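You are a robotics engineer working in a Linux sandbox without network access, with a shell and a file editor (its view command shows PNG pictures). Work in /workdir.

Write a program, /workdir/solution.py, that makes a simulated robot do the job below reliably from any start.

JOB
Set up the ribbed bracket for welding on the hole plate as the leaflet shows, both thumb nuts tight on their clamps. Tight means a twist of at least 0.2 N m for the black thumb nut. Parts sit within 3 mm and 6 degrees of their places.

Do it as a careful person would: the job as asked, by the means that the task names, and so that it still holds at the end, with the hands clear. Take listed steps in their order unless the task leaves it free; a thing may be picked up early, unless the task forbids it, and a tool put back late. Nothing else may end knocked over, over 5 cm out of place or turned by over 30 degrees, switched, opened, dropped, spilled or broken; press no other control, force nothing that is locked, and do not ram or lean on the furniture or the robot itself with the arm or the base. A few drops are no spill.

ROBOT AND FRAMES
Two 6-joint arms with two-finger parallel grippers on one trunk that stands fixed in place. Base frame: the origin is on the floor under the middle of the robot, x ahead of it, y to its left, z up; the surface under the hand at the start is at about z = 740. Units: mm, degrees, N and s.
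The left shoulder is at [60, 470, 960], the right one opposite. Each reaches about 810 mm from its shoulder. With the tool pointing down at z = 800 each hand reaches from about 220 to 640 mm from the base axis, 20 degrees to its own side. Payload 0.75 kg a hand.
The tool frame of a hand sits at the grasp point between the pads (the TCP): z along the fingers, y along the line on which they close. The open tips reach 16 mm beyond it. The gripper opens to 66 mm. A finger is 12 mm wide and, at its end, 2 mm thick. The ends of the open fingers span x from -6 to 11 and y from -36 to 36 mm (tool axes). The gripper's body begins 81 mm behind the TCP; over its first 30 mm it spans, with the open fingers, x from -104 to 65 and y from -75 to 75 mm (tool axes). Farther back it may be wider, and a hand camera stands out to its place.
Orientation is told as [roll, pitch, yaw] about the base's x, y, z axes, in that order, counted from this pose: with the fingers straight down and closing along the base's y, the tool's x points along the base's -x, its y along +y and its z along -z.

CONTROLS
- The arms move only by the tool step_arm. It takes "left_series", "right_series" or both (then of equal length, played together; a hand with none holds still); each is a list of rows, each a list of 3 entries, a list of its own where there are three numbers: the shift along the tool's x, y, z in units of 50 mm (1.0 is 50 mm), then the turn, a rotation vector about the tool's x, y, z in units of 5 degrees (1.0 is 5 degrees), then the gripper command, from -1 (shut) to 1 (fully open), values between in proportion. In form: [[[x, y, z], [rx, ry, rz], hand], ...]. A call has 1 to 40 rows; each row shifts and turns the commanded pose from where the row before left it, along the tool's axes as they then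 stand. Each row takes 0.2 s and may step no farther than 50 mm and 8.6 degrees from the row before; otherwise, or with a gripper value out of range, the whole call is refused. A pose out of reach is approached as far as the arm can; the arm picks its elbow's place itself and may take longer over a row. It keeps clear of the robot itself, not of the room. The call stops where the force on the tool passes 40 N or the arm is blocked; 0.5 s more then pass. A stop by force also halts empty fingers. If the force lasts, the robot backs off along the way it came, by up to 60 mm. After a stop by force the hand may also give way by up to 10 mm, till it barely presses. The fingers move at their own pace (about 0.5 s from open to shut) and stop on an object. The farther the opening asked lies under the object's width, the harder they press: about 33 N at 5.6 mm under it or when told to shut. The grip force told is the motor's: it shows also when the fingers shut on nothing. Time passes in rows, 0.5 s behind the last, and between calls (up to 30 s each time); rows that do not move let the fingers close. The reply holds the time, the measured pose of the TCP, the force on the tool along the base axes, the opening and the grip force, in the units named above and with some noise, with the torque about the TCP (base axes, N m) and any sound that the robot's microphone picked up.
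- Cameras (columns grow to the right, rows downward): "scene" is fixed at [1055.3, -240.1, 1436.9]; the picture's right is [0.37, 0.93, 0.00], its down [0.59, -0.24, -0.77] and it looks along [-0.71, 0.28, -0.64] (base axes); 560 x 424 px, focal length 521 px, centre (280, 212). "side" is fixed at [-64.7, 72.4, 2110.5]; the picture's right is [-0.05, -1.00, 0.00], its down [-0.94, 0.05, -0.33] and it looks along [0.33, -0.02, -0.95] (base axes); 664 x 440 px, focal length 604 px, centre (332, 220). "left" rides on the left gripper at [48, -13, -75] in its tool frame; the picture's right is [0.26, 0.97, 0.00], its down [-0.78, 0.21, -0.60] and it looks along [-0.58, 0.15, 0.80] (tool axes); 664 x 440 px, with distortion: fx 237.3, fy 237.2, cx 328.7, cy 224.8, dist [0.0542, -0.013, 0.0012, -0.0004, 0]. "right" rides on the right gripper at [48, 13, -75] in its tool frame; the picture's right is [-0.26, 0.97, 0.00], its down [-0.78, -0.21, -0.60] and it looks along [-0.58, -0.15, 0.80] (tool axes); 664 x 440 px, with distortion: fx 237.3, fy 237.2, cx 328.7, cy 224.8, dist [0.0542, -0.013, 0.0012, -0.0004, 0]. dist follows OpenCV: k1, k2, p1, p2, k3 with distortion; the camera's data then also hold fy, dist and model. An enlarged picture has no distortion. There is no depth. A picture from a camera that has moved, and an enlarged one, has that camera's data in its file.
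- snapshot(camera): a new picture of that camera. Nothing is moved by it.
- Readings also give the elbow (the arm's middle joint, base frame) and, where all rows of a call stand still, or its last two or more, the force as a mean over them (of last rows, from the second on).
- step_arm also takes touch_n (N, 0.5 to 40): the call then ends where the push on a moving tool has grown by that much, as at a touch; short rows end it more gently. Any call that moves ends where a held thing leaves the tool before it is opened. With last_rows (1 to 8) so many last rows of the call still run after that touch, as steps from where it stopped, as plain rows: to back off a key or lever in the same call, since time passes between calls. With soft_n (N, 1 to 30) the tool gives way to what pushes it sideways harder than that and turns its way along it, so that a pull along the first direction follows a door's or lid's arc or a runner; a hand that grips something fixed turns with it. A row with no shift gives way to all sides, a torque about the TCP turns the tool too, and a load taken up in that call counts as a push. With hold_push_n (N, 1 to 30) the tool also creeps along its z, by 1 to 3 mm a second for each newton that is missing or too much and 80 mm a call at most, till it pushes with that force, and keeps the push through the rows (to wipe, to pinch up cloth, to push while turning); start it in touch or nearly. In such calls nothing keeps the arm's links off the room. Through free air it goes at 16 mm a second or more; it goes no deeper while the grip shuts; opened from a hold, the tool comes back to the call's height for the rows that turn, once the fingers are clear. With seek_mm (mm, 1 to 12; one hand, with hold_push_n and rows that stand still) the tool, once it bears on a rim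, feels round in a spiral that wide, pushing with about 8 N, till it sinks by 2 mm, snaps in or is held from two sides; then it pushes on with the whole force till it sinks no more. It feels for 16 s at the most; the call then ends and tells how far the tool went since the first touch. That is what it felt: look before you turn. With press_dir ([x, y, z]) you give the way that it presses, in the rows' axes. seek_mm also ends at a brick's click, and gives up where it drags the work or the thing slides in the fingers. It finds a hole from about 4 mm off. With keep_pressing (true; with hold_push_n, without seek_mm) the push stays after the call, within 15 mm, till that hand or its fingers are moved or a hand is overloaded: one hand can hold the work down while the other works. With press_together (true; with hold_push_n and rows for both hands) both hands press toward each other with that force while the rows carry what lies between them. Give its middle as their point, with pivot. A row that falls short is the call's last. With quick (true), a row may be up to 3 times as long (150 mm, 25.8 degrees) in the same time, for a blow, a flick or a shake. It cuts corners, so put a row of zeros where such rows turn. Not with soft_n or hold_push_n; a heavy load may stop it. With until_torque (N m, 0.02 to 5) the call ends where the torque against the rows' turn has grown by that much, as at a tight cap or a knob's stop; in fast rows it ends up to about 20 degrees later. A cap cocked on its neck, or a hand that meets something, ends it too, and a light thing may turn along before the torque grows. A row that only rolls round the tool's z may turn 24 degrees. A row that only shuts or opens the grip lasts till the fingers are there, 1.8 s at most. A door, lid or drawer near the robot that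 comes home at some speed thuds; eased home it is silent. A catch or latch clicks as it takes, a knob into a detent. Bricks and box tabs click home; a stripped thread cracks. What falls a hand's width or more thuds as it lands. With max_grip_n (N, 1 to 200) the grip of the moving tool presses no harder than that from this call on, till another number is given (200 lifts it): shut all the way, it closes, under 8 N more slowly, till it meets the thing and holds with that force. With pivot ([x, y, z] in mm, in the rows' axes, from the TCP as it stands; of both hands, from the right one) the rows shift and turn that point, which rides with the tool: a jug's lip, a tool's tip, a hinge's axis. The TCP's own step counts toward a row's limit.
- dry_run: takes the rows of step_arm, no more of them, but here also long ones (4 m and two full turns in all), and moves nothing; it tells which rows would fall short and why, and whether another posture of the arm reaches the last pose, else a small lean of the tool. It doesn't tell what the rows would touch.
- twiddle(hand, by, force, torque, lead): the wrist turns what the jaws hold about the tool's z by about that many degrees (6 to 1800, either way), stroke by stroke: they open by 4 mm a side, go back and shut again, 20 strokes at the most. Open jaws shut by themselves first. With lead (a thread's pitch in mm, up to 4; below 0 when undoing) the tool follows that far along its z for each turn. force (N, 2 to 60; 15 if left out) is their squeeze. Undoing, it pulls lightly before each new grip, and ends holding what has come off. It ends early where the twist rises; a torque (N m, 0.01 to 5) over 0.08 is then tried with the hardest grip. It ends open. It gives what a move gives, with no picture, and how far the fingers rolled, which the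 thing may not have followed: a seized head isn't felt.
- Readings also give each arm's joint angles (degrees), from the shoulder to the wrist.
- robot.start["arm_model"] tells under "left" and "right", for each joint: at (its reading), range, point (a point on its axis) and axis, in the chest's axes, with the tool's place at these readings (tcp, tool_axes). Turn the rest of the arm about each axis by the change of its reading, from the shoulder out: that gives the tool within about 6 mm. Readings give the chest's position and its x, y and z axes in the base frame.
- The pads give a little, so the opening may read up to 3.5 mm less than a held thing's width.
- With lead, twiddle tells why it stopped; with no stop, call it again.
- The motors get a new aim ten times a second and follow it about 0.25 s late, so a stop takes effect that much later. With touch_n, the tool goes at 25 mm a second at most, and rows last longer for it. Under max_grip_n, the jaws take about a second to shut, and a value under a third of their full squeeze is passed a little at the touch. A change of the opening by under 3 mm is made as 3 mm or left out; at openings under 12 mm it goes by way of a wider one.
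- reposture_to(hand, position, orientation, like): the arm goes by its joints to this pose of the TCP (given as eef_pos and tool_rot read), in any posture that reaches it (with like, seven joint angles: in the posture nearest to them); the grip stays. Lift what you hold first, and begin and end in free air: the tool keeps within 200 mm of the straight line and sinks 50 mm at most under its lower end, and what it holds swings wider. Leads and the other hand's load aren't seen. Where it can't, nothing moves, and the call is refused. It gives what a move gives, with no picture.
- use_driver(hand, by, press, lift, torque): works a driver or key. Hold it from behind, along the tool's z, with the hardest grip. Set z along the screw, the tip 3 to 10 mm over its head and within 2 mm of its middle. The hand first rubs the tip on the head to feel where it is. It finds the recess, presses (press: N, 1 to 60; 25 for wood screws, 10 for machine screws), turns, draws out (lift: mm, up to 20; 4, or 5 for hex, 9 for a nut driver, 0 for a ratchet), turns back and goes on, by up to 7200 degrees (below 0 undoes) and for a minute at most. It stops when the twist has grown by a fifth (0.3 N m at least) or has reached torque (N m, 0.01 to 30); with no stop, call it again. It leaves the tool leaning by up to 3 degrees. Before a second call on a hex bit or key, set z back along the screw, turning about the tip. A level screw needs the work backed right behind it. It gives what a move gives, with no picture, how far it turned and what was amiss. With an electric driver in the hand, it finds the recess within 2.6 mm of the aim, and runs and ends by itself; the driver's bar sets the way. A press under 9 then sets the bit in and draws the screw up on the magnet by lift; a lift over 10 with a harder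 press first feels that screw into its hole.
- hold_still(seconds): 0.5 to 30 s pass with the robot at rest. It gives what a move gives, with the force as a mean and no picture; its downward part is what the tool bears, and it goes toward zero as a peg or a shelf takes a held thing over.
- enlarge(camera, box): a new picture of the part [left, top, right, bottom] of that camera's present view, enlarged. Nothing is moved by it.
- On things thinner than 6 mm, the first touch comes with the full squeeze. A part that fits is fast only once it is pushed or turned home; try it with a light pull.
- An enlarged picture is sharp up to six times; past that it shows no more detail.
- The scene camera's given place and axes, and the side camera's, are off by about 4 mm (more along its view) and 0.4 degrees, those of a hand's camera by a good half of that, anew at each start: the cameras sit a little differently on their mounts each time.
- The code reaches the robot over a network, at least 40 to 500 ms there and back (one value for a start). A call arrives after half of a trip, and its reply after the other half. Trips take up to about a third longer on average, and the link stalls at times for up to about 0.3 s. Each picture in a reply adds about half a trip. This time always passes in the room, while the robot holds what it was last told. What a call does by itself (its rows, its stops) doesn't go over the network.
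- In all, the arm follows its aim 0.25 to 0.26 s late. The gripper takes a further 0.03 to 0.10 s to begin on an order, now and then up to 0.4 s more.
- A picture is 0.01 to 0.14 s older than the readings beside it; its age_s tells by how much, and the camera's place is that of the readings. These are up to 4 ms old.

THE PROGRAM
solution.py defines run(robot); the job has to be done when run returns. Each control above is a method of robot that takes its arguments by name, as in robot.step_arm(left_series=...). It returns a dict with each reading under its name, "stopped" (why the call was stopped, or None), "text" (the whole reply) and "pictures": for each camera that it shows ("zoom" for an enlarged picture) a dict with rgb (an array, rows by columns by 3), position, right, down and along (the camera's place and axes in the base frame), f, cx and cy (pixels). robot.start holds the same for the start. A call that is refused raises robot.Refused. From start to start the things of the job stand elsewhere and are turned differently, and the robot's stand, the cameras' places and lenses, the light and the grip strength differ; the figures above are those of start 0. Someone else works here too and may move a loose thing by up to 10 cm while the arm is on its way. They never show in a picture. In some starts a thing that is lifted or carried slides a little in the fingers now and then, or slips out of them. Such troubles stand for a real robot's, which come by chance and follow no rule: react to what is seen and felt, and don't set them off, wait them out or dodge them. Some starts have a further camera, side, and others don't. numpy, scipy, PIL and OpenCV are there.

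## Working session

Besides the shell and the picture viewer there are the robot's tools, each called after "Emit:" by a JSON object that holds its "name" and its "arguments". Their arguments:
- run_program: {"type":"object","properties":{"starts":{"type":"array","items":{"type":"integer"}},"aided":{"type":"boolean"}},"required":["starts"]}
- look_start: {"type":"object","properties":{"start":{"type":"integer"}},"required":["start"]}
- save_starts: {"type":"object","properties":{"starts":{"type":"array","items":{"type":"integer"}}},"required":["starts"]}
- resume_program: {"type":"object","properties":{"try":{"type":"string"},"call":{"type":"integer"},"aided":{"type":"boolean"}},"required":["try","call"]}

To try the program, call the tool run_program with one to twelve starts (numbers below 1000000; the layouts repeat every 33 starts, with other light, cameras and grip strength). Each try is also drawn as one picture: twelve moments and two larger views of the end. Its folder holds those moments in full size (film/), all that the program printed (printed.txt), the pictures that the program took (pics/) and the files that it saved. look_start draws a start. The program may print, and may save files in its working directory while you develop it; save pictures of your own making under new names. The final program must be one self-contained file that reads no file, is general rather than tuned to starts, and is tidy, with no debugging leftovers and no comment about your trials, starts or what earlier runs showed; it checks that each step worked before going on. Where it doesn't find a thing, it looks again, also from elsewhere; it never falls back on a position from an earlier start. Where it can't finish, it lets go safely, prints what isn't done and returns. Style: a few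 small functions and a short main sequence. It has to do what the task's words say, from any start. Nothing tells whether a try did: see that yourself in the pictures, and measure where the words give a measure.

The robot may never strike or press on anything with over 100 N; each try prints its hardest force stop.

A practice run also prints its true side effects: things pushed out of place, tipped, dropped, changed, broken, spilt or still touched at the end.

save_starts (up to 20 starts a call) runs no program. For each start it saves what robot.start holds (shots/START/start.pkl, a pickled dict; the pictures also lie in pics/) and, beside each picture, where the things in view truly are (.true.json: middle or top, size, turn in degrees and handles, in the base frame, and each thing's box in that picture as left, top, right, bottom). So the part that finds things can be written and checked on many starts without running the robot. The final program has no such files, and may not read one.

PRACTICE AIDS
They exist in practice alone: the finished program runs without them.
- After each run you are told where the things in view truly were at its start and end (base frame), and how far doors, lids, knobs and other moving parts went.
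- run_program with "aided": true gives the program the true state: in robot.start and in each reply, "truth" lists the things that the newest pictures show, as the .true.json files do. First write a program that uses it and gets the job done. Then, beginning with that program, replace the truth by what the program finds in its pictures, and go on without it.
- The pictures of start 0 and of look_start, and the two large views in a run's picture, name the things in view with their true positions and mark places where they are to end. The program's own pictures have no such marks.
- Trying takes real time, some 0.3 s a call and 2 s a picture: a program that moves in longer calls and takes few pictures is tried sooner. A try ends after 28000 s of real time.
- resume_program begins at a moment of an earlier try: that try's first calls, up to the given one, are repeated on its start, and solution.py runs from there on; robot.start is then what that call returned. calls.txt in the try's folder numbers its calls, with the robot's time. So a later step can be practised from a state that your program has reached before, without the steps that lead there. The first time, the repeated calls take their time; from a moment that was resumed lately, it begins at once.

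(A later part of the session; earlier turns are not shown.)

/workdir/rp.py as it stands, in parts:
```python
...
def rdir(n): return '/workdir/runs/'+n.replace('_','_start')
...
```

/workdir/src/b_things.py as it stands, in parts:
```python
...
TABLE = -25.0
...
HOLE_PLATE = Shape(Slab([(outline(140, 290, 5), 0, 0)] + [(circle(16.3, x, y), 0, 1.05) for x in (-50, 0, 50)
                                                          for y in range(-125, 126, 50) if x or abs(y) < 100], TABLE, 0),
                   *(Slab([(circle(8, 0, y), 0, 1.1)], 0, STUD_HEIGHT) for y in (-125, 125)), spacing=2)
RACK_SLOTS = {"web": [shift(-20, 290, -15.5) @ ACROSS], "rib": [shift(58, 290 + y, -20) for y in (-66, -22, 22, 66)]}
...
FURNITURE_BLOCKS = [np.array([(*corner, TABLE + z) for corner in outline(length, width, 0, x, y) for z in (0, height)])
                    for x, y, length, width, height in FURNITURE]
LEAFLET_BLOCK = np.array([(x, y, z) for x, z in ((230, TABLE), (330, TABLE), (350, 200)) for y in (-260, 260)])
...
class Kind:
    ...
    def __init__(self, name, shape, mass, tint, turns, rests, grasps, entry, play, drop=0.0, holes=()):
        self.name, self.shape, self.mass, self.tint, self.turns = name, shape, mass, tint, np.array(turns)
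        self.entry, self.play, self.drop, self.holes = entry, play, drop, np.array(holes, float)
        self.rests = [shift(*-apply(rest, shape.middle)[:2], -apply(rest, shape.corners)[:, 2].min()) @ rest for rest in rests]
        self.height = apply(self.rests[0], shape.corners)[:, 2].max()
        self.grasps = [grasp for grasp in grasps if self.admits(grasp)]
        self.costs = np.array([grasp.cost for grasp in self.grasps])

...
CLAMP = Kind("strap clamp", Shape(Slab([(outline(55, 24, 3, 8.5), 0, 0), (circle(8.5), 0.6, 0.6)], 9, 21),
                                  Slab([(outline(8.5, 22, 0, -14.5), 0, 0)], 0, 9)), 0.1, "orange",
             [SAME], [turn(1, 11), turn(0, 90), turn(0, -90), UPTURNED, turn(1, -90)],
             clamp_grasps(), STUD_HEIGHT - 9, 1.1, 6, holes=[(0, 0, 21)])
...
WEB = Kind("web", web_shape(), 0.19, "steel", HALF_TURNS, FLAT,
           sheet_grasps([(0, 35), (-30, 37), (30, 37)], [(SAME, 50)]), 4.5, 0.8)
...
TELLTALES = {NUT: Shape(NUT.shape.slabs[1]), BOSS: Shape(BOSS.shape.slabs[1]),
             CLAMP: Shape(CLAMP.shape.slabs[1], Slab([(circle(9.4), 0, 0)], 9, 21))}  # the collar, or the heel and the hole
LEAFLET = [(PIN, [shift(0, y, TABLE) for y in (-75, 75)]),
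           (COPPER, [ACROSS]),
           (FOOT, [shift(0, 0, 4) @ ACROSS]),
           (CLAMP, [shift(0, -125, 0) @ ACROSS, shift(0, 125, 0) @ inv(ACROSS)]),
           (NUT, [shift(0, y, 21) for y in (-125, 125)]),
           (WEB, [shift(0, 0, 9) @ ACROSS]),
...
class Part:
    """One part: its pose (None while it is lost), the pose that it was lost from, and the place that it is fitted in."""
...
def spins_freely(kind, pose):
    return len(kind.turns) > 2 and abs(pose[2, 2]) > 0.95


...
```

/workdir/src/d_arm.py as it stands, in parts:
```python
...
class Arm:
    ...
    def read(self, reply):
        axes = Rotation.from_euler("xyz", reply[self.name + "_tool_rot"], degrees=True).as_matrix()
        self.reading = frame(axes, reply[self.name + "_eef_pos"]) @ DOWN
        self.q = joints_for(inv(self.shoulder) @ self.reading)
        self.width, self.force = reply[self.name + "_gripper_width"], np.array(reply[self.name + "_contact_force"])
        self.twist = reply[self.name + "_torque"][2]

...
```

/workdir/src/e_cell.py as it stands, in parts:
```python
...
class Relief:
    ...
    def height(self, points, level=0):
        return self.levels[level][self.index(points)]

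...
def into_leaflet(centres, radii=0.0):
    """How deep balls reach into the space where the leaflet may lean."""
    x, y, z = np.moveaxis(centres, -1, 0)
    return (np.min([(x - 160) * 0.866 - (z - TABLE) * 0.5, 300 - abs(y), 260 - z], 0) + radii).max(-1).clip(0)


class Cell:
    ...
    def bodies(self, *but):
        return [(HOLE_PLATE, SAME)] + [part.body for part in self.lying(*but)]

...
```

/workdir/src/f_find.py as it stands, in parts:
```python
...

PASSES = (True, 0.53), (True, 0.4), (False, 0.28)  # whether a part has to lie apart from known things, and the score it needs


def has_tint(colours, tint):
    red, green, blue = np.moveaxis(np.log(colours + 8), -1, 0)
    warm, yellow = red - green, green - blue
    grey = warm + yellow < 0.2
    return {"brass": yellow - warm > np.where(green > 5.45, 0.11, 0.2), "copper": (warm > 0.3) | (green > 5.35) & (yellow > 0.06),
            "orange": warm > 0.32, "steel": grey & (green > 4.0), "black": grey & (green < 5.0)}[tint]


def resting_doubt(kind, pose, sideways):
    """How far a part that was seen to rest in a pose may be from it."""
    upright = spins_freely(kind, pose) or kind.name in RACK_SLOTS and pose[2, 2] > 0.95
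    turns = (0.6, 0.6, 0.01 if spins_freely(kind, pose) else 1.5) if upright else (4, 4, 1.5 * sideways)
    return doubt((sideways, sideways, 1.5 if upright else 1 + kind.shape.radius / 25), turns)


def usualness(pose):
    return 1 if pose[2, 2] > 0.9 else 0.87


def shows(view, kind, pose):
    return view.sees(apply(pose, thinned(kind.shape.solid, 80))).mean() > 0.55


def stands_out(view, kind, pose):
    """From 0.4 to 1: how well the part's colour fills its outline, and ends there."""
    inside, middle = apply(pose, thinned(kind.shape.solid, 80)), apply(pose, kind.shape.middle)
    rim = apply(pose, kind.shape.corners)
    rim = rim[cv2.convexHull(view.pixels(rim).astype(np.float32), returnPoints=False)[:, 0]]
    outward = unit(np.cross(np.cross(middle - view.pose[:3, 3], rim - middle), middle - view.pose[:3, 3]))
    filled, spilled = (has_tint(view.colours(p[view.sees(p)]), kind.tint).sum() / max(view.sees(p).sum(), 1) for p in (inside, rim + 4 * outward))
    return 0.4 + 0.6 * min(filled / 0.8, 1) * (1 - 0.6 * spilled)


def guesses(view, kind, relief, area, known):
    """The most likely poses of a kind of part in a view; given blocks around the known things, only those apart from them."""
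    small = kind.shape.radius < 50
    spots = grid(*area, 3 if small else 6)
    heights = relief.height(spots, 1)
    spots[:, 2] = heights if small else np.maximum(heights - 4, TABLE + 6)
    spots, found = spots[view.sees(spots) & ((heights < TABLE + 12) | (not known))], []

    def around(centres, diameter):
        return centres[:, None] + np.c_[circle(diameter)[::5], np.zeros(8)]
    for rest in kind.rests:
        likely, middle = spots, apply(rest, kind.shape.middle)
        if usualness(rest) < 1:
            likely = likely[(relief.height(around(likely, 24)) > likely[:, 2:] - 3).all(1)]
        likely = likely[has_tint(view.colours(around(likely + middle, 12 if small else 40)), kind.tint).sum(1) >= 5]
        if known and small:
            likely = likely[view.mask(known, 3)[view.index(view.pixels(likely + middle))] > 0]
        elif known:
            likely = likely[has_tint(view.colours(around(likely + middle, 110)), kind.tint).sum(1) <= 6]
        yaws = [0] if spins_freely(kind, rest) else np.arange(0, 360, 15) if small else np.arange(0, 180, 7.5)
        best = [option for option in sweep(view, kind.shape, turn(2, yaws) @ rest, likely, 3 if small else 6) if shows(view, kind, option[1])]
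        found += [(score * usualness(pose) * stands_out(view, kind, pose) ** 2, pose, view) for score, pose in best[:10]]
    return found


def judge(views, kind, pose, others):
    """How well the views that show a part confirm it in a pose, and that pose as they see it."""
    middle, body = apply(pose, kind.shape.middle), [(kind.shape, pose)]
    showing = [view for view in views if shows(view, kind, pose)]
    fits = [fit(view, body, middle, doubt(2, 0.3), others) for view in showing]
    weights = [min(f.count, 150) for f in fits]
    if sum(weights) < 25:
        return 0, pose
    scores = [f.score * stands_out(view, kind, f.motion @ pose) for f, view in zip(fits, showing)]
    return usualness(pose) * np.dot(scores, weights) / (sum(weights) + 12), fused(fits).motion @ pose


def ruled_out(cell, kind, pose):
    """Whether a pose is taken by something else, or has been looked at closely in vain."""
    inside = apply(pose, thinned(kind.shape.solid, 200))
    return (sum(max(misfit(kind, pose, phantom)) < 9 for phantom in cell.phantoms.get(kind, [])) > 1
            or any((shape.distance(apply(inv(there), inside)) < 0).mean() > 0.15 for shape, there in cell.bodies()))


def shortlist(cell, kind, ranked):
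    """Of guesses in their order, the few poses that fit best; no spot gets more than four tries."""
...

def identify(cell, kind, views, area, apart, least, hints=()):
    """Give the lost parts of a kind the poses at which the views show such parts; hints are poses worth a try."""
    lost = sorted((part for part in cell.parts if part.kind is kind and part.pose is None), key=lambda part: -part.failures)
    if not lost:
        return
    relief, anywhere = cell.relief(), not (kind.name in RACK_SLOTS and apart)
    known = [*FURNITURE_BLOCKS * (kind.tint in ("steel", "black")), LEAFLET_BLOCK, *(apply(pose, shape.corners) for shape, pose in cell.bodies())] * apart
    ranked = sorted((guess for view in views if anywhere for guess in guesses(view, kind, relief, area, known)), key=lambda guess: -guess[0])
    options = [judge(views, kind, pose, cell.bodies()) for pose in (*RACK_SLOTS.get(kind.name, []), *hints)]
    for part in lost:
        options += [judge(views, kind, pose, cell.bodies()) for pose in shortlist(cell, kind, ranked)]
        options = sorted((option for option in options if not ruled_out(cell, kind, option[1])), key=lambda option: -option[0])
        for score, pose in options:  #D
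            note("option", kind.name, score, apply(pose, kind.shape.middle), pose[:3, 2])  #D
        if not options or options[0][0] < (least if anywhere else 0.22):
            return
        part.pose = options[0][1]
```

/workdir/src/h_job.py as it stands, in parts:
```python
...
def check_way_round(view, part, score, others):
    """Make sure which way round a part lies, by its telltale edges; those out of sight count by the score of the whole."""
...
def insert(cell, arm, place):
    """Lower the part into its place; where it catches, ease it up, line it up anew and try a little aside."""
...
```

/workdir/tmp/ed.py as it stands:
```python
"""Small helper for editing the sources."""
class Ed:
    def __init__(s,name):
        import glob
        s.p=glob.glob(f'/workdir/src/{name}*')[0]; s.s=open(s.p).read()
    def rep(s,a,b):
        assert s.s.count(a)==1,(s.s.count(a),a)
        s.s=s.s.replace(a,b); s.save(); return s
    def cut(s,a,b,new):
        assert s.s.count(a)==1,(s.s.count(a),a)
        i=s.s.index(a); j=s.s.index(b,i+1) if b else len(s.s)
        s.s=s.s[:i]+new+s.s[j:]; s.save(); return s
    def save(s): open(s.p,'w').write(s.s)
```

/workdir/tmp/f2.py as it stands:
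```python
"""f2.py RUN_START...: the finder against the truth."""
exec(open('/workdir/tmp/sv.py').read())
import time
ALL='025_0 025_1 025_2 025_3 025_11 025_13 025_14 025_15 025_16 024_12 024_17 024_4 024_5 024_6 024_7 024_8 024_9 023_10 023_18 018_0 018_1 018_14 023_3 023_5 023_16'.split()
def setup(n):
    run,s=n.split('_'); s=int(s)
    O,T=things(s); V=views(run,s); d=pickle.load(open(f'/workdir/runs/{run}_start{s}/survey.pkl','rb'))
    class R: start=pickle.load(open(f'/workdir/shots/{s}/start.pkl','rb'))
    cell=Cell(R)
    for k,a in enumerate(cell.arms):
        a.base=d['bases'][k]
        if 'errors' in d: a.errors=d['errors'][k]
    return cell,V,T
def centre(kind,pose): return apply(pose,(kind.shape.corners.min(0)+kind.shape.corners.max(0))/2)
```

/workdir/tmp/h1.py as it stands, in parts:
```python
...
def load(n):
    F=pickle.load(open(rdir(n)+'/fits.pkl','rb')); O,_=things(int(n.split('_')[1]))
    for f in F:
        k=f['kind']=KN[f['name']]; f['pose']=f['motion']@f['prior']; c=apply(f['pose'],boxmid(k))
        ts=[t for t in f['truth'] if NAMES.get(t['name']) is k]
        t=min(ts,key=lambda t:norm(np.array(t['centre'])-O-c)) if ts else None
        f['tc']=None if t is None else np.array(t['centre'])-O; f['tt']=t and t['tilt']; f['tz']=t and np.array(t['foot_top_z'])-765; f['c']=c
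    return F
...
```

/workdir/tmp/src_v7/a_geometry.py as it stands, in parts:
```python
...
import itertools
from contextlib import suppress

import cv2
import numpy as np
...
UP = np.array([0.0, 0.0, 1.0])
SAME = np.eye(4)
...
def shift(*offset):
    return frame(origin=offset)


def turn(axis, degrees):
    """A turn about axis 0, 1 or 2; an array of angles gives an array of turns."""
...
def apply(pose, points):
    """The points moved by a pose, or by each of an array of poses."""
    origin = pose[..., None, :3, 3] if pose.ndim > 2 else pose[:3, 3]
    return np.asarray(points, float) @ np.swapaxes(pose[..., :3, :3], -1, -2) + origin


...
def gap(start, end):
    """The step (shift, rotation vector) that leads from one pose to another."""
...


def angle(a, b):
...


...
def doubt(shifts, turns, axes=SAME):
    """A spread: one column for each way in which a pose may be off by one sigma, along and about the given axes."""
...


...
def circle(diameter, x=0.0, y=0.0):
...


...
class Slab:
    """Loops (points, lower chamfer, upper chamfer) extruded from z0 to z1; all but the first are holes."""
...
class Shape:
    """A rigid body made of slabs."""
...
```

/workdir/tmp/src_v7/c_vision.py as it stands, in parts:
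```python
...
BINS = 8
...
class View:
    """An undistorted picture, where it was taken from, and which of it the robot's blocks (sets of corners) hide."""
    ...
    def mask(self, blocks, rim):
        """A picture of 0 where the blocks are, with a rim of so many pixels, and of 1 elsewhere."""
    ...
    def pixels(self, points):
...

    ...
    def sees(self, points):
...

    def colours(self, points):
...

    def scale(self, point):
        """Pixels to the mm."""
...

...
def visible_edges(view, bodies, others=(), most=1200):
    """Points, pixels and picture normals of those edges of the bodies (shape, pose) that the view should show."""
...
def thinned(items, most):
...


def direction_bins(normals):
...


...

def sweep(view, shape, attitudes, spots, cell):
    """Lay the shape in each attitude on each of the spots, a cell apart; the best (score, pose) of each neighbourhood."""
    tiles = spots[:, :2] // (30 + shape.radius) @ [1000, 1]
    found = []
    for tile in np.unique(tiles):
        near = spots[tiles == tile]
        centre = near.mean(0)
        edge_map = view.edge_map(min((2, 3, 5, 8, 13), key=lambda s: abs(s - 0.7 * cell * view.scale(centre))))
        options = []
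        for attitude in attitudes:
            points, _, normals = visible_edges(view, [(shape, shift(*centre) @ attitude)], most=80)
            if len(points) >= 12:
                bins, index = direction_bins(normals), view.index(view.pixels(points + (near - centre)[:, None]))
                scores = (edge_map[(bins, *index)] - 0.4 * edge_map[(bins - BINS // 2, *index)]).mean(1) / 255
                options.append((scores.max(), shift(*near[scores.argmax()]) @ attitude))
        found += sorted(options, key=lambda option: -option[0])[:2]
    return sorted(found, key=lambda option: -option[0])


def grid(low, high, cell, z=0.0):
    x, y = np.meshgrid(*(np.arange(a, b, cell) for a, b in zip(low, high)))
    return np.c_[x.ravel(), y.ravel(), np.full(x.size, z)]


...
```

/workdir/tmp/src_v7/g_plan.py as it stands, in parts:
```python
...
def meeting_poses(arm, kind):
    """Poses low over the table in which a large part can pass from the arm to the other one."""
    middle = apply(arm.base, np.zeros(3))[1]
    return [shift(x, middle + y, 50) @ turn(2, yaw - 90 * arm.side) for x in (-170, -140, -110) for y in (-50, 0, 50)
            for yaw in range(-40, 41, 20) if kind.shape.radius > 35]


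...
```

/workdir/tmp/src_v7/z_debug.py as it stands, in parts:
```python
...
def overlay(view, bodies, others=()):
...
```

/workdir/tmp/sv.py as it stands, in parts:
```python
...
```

```bash
cd /workdir; cat > tmp/c3.py <<'EOF'
exec(open('/workdir/tmp/f2.py').read())
def mkview(v):
    V=View(v['pic'],v['pose']); V.clear=v['clear']; return V
log=[]
def note(w,*a): log.append(a)
C=[(mkview(c['view']),c) for n in sys.argv[1:] for c in pickle.load(open(rdir(n)+'/closes.pkl','rb')) if c['name']=='strap clamp']
for dia in (8.5,9,9.4,9.7,10):
    TELLTALES[CLAMP]=Shape(CLAMP.shape.slabs[1], Slab([(circle(dia), 0, 0)], 9, 21)); M=[]
    for v,c in C:
        p=Part(CLAMP); p.pose=c['pose']; log.clear()
        with suppress(Mishap): check_way_round(v,p,c['score'],[(HOLE_PLATE,SAME)])
        s=np.sort(log[0][1:]); M.append(s[-1]-s[-2])
    print(dia,np.sort(M).round(2))
EOF
export OMP_NUM_THREADS=1; time python3 tmp/c3.py 029_20 029_21 029_22 029_23 029_24
```

```text
8.5 [0.03 0.05 0.12 0.14 0.18 0.19 0.21 0.21 0.23 0.24 0.24 0.27 0.31 0.34 0.43 0.44 0.45 0.47 0.5  0.55]
9 [0.05 0.11 0.13 0.14 0.18 0.19 0.21 0.22 0.22 0.23 0.24 0.24 0.28 0.3  0.31 0.31 0.32 0.34 0.35 0.48]
9.4 [0.06 0.15 0.16 0.17 0.18 0.2  0.2  0.21 0.24 0.26 0.26 0.27 0.27 0.27 0.3  0.3  0.31 0.32 0.34 0.44]
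9.7 [0.04 0.08 0.09 0.15 0.17 0.17 0.17 0.19 0.19 0.2  0.21 0.23 0.24 0.26 0.27 0.28 0.28 0.3  0.35 0.41]
10 [0.   0.03 0.06 0.07 0.08 0.12 0.14 0.17 0.18 0.19 0.2  0.21 0.23 0.27 0.28 0.3  0.32 0.34 0.43 0.46]
real	0m7.703s
user	0m7.555s
sys	0m0.132s
```

```bash
cd /workdir; cat > tmp/s1.py <<'EOF'
exec(open('/workdir/tmp/f2.py').read())
def mkview(v):
    V=View(v['pic'],v['pose']); V.clear=v['clear']; return V
def load(n,call):
    cell,_,T=setup(n); d=pickle.load(open(rdir(n)+f'/search{call}.pkl','rb'))
    for p,(p.pose,p.place,p.last_pose) in zip(cell.parts,d['parts']): pass
    for k,a in enumerate(cell.arms): a.base,a.errors=d['bases'][k],d['errors'][k]
    return cell,[mkview(v) for v in d['views']],[k for k,_ in LEAFLET if k.name==d['kind']][0],d
if __name__=='__main__' and len(sys.argv)>1 and sys.argv[1]=='show':
    ims=[v.rgb for a in sys.argv[2:] for v in load(a.split(':')[0],int(a.split(':')[1]))[1][:3]]
    cv2.imwrite('/workdir/tmp/a.png',np.hstack([np.vstack(ims[i:i+3]) for i in range(0,len(ims),3)])[...,::-1])
EOF
export OMP_NUM_THREADS=1; python3 tmp/s1.py show 029_20:564 029_28:260; grep -iE "web|copper" runs/029_start20/*.txt runs/029_start28/*.txt | grep -v log.txt | head
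```

```text
runs/029_start20/printed.txt:Stopped, as a web could not be fitted: the web is not where it was seen. Not fitted: web, rib, rib, rib, rib, top plate, weld boss, weld boss
runs/029_start28/printed.txt:Stopped, as a copper plate could not be fitted: the copper plate is not where it was seen. Not fitted: copper plate, foot plate, strap clamp, strap clamp, thumb nut, thumb nut, web, rib, rib, rib, rib, top plate, weld boss, weld boss
```

View /workdir/tmp/a.png

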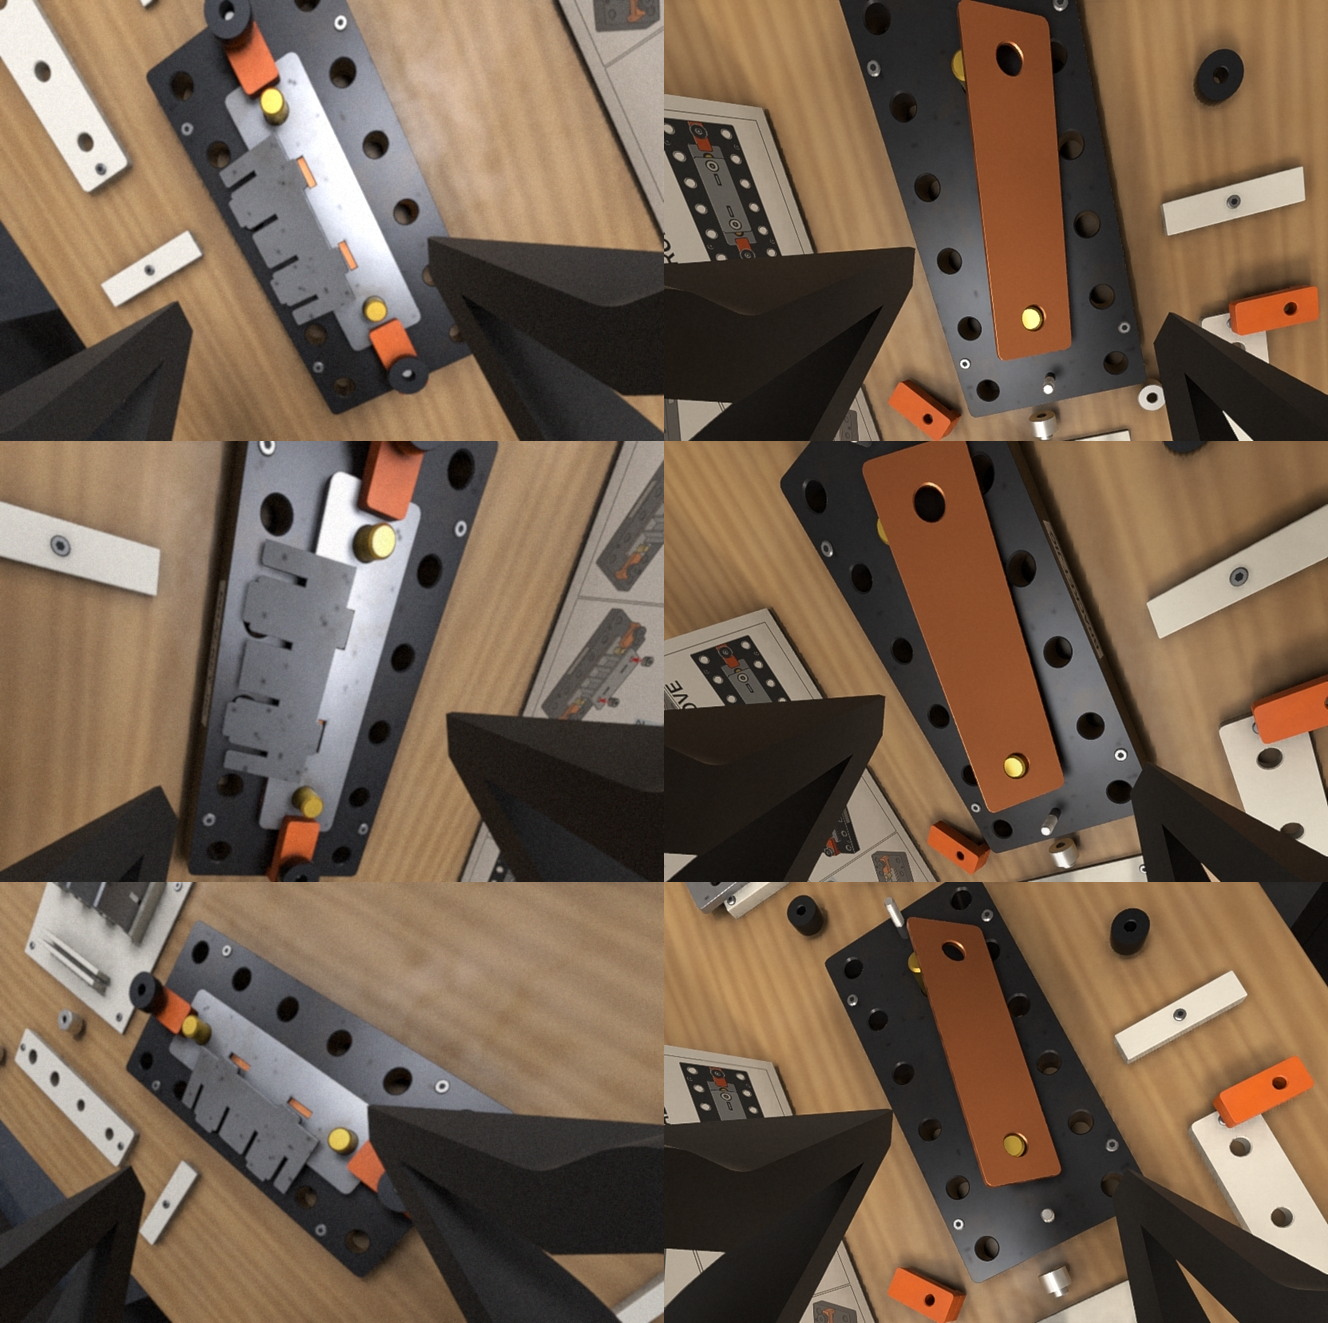

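```bash
cd /workdir; cat > tmp/e3.py <<'EOF'
import sys; sys.path.insert(0,'/workdir/tmp')
from ed import Ed
c=Ed('c')
c.cut('def sweep(','def grid(','''def sweep(view, shape, attitudes, spots, cell, landing=None):
    """Lay the shape in each attitude on each of the spots, a cell apart; the best (score, pose) of each neighbourhood.

    If given, landing(attitude, spots) tells at which heights.
    """
    tiles = spots[:, :2] // (30 + shape.radius) @ [1000, 1]
    found = []
    for tile in np.unique(tiles):
        near, options = spots[tiles == tile], []
        centre = near.mean(0)
        edge_map = view.edge_map(min((2, 3, 5, 8, 13), key=lambda s: abs(s - 0.7 * cell * view.scale(centre))))
        for attitude in attitudes:
            points, _, normals = visible_edges(view, [(shape, shift(*centre) @ attitude)], most=80)
            if landing:
                near[:, 2] = landing(attitude, near)
            if len(points) >= 12:
                bins, index = direction_bins(normals), view.index(view.pixels(points + (near - centre)[:, None]))
                scores = (edge_map[(bins, *index)] - 0.4 * edge_map[(bins - BINS // 2, *index)]).mean(1) / 255
                options.append((scores.max(), shift(*near[scores.argmax()]) @ attitude))
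        found += sorted(options, key=lambda option: -option[0])[:2]
    return sorted(found, key=lambda option: -option[0])


''')
b=Ed('b')
b.rep('''entry, play, drop, np.array(holes, float)
''','''entry, play, drop, np.reshape(holes, (-1, 3))
        self.flat = shape.radius > 35
''')
g=Ed('g')
g.rep('if kind.shape.radius > 35]','if kind.flat]')
f=Ed('f')
f.rep('''(False, 0.28)  # whether a part has to lie apart from known things, and the score it needs
''','''(False, 0.28)  # whether a part has to lie apart from known things, and the score it needs
TILTS = (turn(1, np.arange(-28, 29, 4))[:, None] @ turn(0, np.arange(-28, 29, 4))).reshape(-1, 4, 4)
''')
f.rep('''    return 0.4 + 0.6 * min(filled / 0.8, 1) * (1 - 0.6 * spilled)
''','''    return 0.4 + 0.6 * min(filled / 0.8, 1) * (1 - (1 if into_leaflet(middle[None]) else 0.6) * spilled)


def landing_height(kind, relief, attitude, spots):
    """How high a flat part comes to lie if it is lowered on the spots; pins may pass through its holes."""
    points = thinned(kind.shape.solid, 200)
    points = apply(attitude, points[(norm(points[:, None] - kind.holes, axis=2) > 15).all(1)])
    return (relief.height(spots[..., None, :] + points) - points[..., 2]).max(-1)


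def tipped(kind, relief, pose):
    """The pose into which a flat part tips from a level one, till its middle is lowest."""
    middle, heading = apply(pose, kind.shape.middle), turn(2, np.degrees(np.arctan2(pose[1, 0], pose[0, 0])))
    attitudes = heading @ TILTS @ inv(heading) @ shift(*-middle) @ pose
    heights = landing_height(kind, relief, attitudes, middle) + angle(TILTS[:, 2, :3], UP) / 30
    return shift(*middle[:2], heights.min()) @ attitudes[heights.argmin()]
''')
f.cut('def guesses(','def judge(','''def guesses(view, kind, relief, area, known):
    """The most likely poses of a kind of part in a view; given blocks around the known things, only those apart from them."""
    small = kind.shape.radius < 50
    spots = grid(*area, 3 if small else 6)
    heights = relief.height(spots, 1)
    spots[:, 2] = heights if small else np.maximum(heights - 4, TABLE + 6)
    spots, found = spots[(view.mask([LEAFLET_BLOCK], 3) * view.clear)[view.index(view.pixels(spots))] > (heights > TABLE + 12) * bool(known)], []
    landing = partial(landing_height, kind, relief) if kind.flat and not known else None

    def around(centres, diameter):
        return centres[:, None] + np.c_[circle(diameter)[::5], np.zeros(8)]
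    for rest in kind.rests:
        likely, middle = spots, apply(rest, kind.shape.middle)
        if usualness(rest) < 1 and not landing:
            likely = likely[(relief.height(around(likely, 24)) > likely[:, 2:] - 3).all(1)]
        likely = likely[has_tint(view.colours(around(likely + middle, 12 if small else 40)), kind.tint).sum(1) >= 5]
        if known and small:
            likely = likely[view.mask(known, 3)[view.index(view.pixels(likely + middle))] > 0]
        elif known:
            likely = likely[has_tint(view.colours(around(likely + middle, 110)), kind.tint).sum(1) <= 6]
        yaws = [0] if spins_freely(kind, rest) else np.arange(0, 360, 15) if small else np.arange(0, 360 if kind is WEB else 180, 7.5)
        options = sweep(view, kind.shape, turn(2, yaws) @ rest, likely, 3 if small else 6, landing)
        for score, pose in [option for option in options if shows(view, kind, option[1])][:10]:
            score *= usualness(pose) * stands_out(view, kind, pose) ** 2
            found.append((score, pose, view))
            if landing and norm(gap(pose, other := tipped(kind, relief, pose))[3:]) > 5:
                found.append((score, other, view))
    return found


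''')
f.cut('def identify(',None,'''def identify(cell, kind, views, area, apart, least, hints=()):
    """Give the lost parts of a kind the poses at which the views show such parts; hints are poses worth a try."""
    lost = sorted((part for part in cell.parts if part.kind is kind and part.pose is None), key=lambda part: -part.failures)
    if not lost:
        return
    relief, racked = cell.relief(), apart and kind.name in RACK_SLOTS and all(part.last_pose is None for part in lost)
    known = [*FURNITURE_BLOCKS * (kind.tint in ("steel", "black")), *(apply(pose, shape.corners) for shape, pose in cell.bodies())]
    rankings = [sorted((guess for view in views for guess in guesses(view, kind, relief, area, blocks)), key=lambda guess: -guess[0])
                for blocks in ([] if racked else [known] if apart else [known, []])]
    options = [judge(views, kind, pose, cell.bodies()) for pose in (*RACK_SLOTS.get(kind.name, []), *hints)]
    for part in lost:
        options += [judge(views, kind, pose, cell.bodies()) for ranked in rankings for pose in shortlist(cell, kind, ranked)]
        options = sorted((option for option in options if not ruled_out(cell, kind, option[1])), key=lambda option: -option[0])
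        for score, pose in options:  #D
            note("option", kind.name, score, apply(pose, kind.shape.middle), pose[:3, 2])  #D
        if not options or options[0][0] < (0.22 if racked else least):
            return
        part.pose = options[0][1]
''')
a=Ed('a')
a.rep('from contextlib import suppress\n','from contextlib import suppress\nfrom functools import partial\n')
EOF
python3 tmp/e3.py
cat > tmp/s2.py <<'EOF'
exec(open('/workdir/tmp/s1.py').read())
ims=[]
for a in sys.argv[1:]:
    n,call=a.split(':'); cell,V,kind,d=load(n,int(call))
    part=[p for p in cell.parts if p.kind is kind and p.pose is None][0]
    for apart,least in PASSES[1:]:
        opts=[]; t0=time.process_time()
        def note(w,name,*a): opts.append(a)
        identify(cell,kind,V,d['area'],apart,least,d['hints'])
        print(a,apart,f'{time.process_time()-t0:.1f}s',*[f'{o[0]:.2f} {o[1].round()} {o[2].round(2)} |' for o in opts[:4]])
        if part.pose is not None: break
    if part.pose is not None: ims+=[overlay(v,[part.body]) for v in V if shows(v,kind,part.pose)][:3]
while len(ims)%3: ims.append(ims[0]*0)
if ims: cv2.imwrite('/workdir/tmp/a.png',np.vstack([np.hstack(ims[i:i+3]) for i in range(0,len(ims),3)]))
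EOF
export OMP_NUM_THREADS=1; python3 tmp/s2.py 029_20:564 029_20:575 029_20:616 029_28:260 029_28:311 029_28:322
```

```text
029_20:564 True 1.0s 0.22 [-21. 289.   8.] [-0. -0.  1.] | 0.21 [-1. -0. 32.] [-0.05 -0.01  1.  ] | 0.16 [ 2.  0. 51.] [ 0.15 -0.06  0.99] |
029_20:564 False 5.2s 0.42 [-31.   1.  11.] [-0.97  0.02 -0.23] | 0.41 [-32.   0.  11.] [-0.97  0.03 -0.26] | 0.40 [-32.   0.  12.] [-0.96  0.03 -0.28] | 0.40 [-32.   0.  12.] [-0.96  0.03 -0.28] |
029_20:575 True 4.0s 0.26 [ 73. 253. -23.] [-1.    0.   -0.04] | 0.25 [-21. 291.   9.] [ 0. -0.  1.] | 0.25 [-21. 288.   9.] [ 0.   -0.01  1.  ] | 0.25 [-139.  269.  -13.] [0.97 0.03 0.23] |
029_20:575 False 9.2s 0.28 [ 70. 253. -15.] [-1.   -0.01 -0.04] | 0.27 [ 73. 289. -23.] [-1.    0.01 -0.  ] | 0.26 [-143.  269.  -21.] [-0.98  0.01 -0.21] | 0.25 [-139.  268.  -12.] [ 0.97 -0.    0.24] |
029_20:616 True 8.2s 0.33 [ 75. 253. -16.] [-1.    0.01  0.04] | 0.33 [ 75. 253. -16.] [-1.    0.01  0.04] | 0.30 [ 74. 329. -19.] [-1.    0.   -0.01] | 0.30 [ 74. 329. -20.] [-1. -0.  0.] |
029_20:616 False 21.9s 0.35 [ 75. 254. -17.] [-1.   -0.    0.01] | 0.33 [ 75. 253. -15.] [-1.    0.01  0.04] | 0.33 [ 75. 253. -16.] [-1.    0.01  0.03] | 0.30 [ 74. 329. -19.] [-1.    0.   -0.01] |
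029_28:260 True 0.7s 0.11 [1. 3. 4.] [-0.   -0.01  1.  ] | 0.09 [ 4.  9. 65.] [-0.02  0.06  1.  ] |
029_28:260 False 2.3s 0.44 [-15.   1.  25.] [-0.34 -0.    0.94] | 0.44 [-14.   2.  24.] [-0.31  0.02  0.95] | 0.35 [-10.   2.   5.] [ 0.04 -0.05  1.  ] | 0.33 [-9.  5.  5.] [ 0.   -0.02  1.  ] |
029_28:311 True 4.2s 0.33 [-135.  228.  -18.] [0.01 0.01 1.  ] | 0.28 [-147.  227.  -15.] [0.1  0.06 0.99] | 0.28 [-146.  228.  -15.] [0.13 0.03 0.99] | 0.23 [-136.  268.  -21.] [-0.01 -0.03  1.  ] |
029_28:311 False 7.9s 0.49 [-14.   1.  26.] [-0.3   0.    0.95] | 0.47 [-14.   2.  26.] [-0.29 -0.01  0.96] | 0.39 [-19. -46.  17.] [-0.45  0.03  0.89] | 0.36 [-18. -47.  13.] [-0.29 -0.02  0.96] |
029_28:322 True 1.9s 0.37 [-136.  229.  -30.] [ 0.15 -0.01  0.99] | 0.37 [-136.  228.  -29.] [0.17 0.   0.99] | 0.33 [-146.  229.  -11.] [0.18 0.01 0.98] | 0.27 [-135.  227.  -21.] [0.05 0.09 1.  ] |
029_28:322 False 3.1s 0.38 [-136.  228.  -29.] [ 0.17 -0.    0.99] | 0.33 [-146.  229.  -11.] [0.18 0.01 0.98] | 0.25 [-138.  227.  -26.] [0.16 0.08 0.98] | 0.25 [-136.  266.  -30.] [0.17 0.   0.99] |
```

```bash
cd /workdir; cat > tmp/e4.py <<'EOF'
import sys; sys.path.insert(0,'/workdir/tmp')
from ed import Ed
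f=Ed('f')
f.rep('''    spots, found = spots[(view.mask([LEAFLET_BLOCK], 3) * view.clear)[view.index(view.pixels(spots))] > (heights > TABLE + 12) * bool(known)], []
''','''    spots, found = spots[view.sees(spots) & view.misses([LEAFLET_BLOCK], spots) & ((heights < TABLE + 12) | (not known))], []
''')
f.rep('''likely[view.mask(known, 3)[view.index(view.pixels(likely + middle))] > 0]''','likely[view.misses(known, likely + middle)]')
f.rep('np.arange(0, 360 if kind is WEB else 180, 7.5)','np.arange(0, 180 if usualness(rest) == 1 else 360, 7.5)')
c=Ed('c')
c.rep('''    def colours(self''','''    def misses(self, blocks, points):
        """Which of the points are not in line with any of the blocks."""
        return self.mask(blocks, 3)[self.index(self.pixels(points))] > 0

    def colours(self''')
EOF
python3 tmp/e4.py; export OMP_NUM_THREADS=1; python3 tmp/s2.py 029_20:564 029_28:260
```

```text
029_20:564 True 1.1s 0.22 [-21. 289.   8.] [-0. -0.  1.] | 0.21 [-1. -0. 32.] [-0.05 -0.01  1.  ] | 0.16 [ 2.  0. 51.] [ 0.15 -0.06  0.99] |
029_20:564 False 5.7s 0.42 [-31.   1.  11.] [-0.97  0.02 -0.23] | 0.41 [-32.   0.  11.] [-0.97  0.03 -0.26] | 0.40 [-32.   0.  12.] [-0.96  0.03 -0.28] | 0.40 [-32.   0.  12.] [-0.96  0.03 -0.28] |
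029_28:260 True 0.6s 0.12 [-0.  3.  5.] [ 0.   -0.01  1.  ] | 0.09 [ 3.  9. 64.] [-0.02  0.07  1.  ] |
029_28:260 False 2.1s 0.44 [-14.   1.  24.] [-0.34  0.    0.94] | 0.44 [-14.   2.  24.] [-0.31  0.03  0.95] | 0.32 [-10.   4.   8.] [ 0.06 -0.04  1.  ] | 0.26 [-10.  -2.   4.] [-0.01  0.03  1.  ] |
```

View /workdir/tmp/a.png

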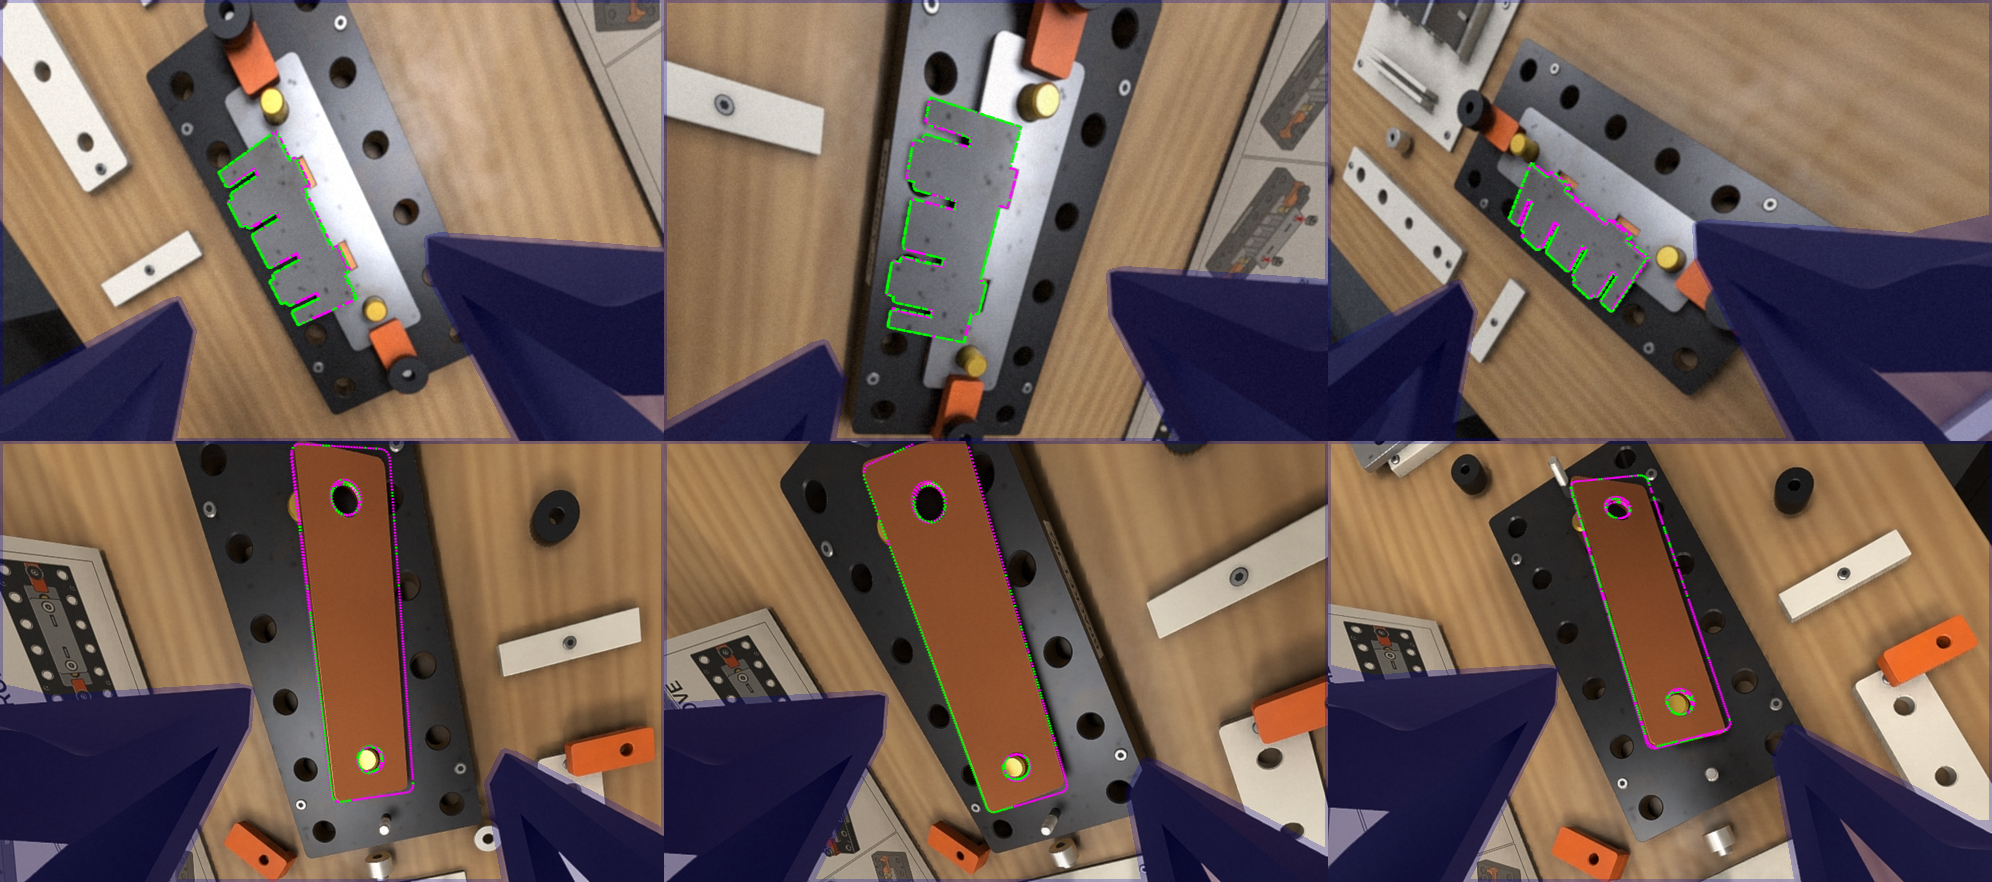

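```bash
cd /workdir; cat > tmp/e5.py <<'EOF'
import sys; sys.path.insert(0,'/workdir/tmp')
from ed import Ed
f=Ed('f')
f.rep('turn(0, np.arange(-28, 29, 4)))','turn(0, np.arange(-44, 45, 4)))')
f.cut('def resting_doubt(','def usualness','''def resting_doubt(kind, pose, sideways):
    """How far a part that was seen to rest in a pose may be from it; a flat one that lies askew may be tilted quite otherwise."""
    upright = spins_freely(kind, pose) or kind.name in RACK_SLOTS and pose[2, 2] > 0.95
    tilt = 4 + kind.flat * min(20 * norm(np.cross(pose[2, :3], kind.rests[0][2, :3])), 6)
    turns = (0.6, 0.6, 0.01 if spins_freely(kind, pose) else 1.5) if upright else (tilt, tilt, 1.5 * sideways)
    return doubt((sideways, sideways, 1.5 if upright else 1 + kind.shape.radius / 25), turns)


''')
EOF
python3 tmp/e5.py; export OMP_NUM_THREADS=1; python3 tmp/s2.py 029_20:564 029_28:260 029_28:311
```

```text
029_20:564 True 1.1s 0.22 [-21. 289.   8.] [-0. -0.  1.] | 0.21 [-1. -0. 32.] [-0.05 -0.01  1.  ] | 0.16 [ 2.  0. 51.] [ 0.15 -0.06  0.99] |
029_20:564 False 5.9s 0.42 [-31.   1.  11.] [-0.97  0.02 -0.22] | 0.41 [-32.   0.  11.] [-0.97  0.02 -0.26] | 0.40 [-32.   0.  12.] [-0.96  0.03 -0.28] | 0.40 [-32.   0.  12.] [-0.96  0.03 -0.28] |
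029_28:260 True 0.7s 0.12 [-0.  3.  5.] [-0.   -0.02  1.  ] | 0.09 [ 4.  9. 65.] [-0.02  0.06  1.  ] |
029_28:260 False 2.0s 0.37 [-10.   2.   5.] [ 0.03 -0.05  1.  ] | 0.34 [-10.   2.   5.] [ 0.04 -0.04  1.  ] | 0.32 [-10.   2.   8.] [ 0.09 -0.06  0.99] | 0.12 [0. 3. 4.] [ 0.   -0.01  1.  ] |
029_28:311 True 3.8s 0.28 [-146.  228.  -11.] [0.22 0.02 0.97] | 0.28 [-147.  227.  -16.] [0.1  0.06 0.99] | 0.28 [-147.  227.  -15.] [0.09 0.07 0.99] | 0.23 [-136.  269.  -20.] [-0.03 -0.01  1.  ] |
029_28:311 False 8.3s 0.50 [-14.   1.  25.] [-0.34  0.01  0.94] | 0.49 [-14.   2.  26.] [-0.28 -0.    0.96] | 0.39 [-19. -47.  17.] [-0.45  0.03  0.89] | 0.36 [-18. -47.  13.] [-0.3  -0.01  0.95] |
```

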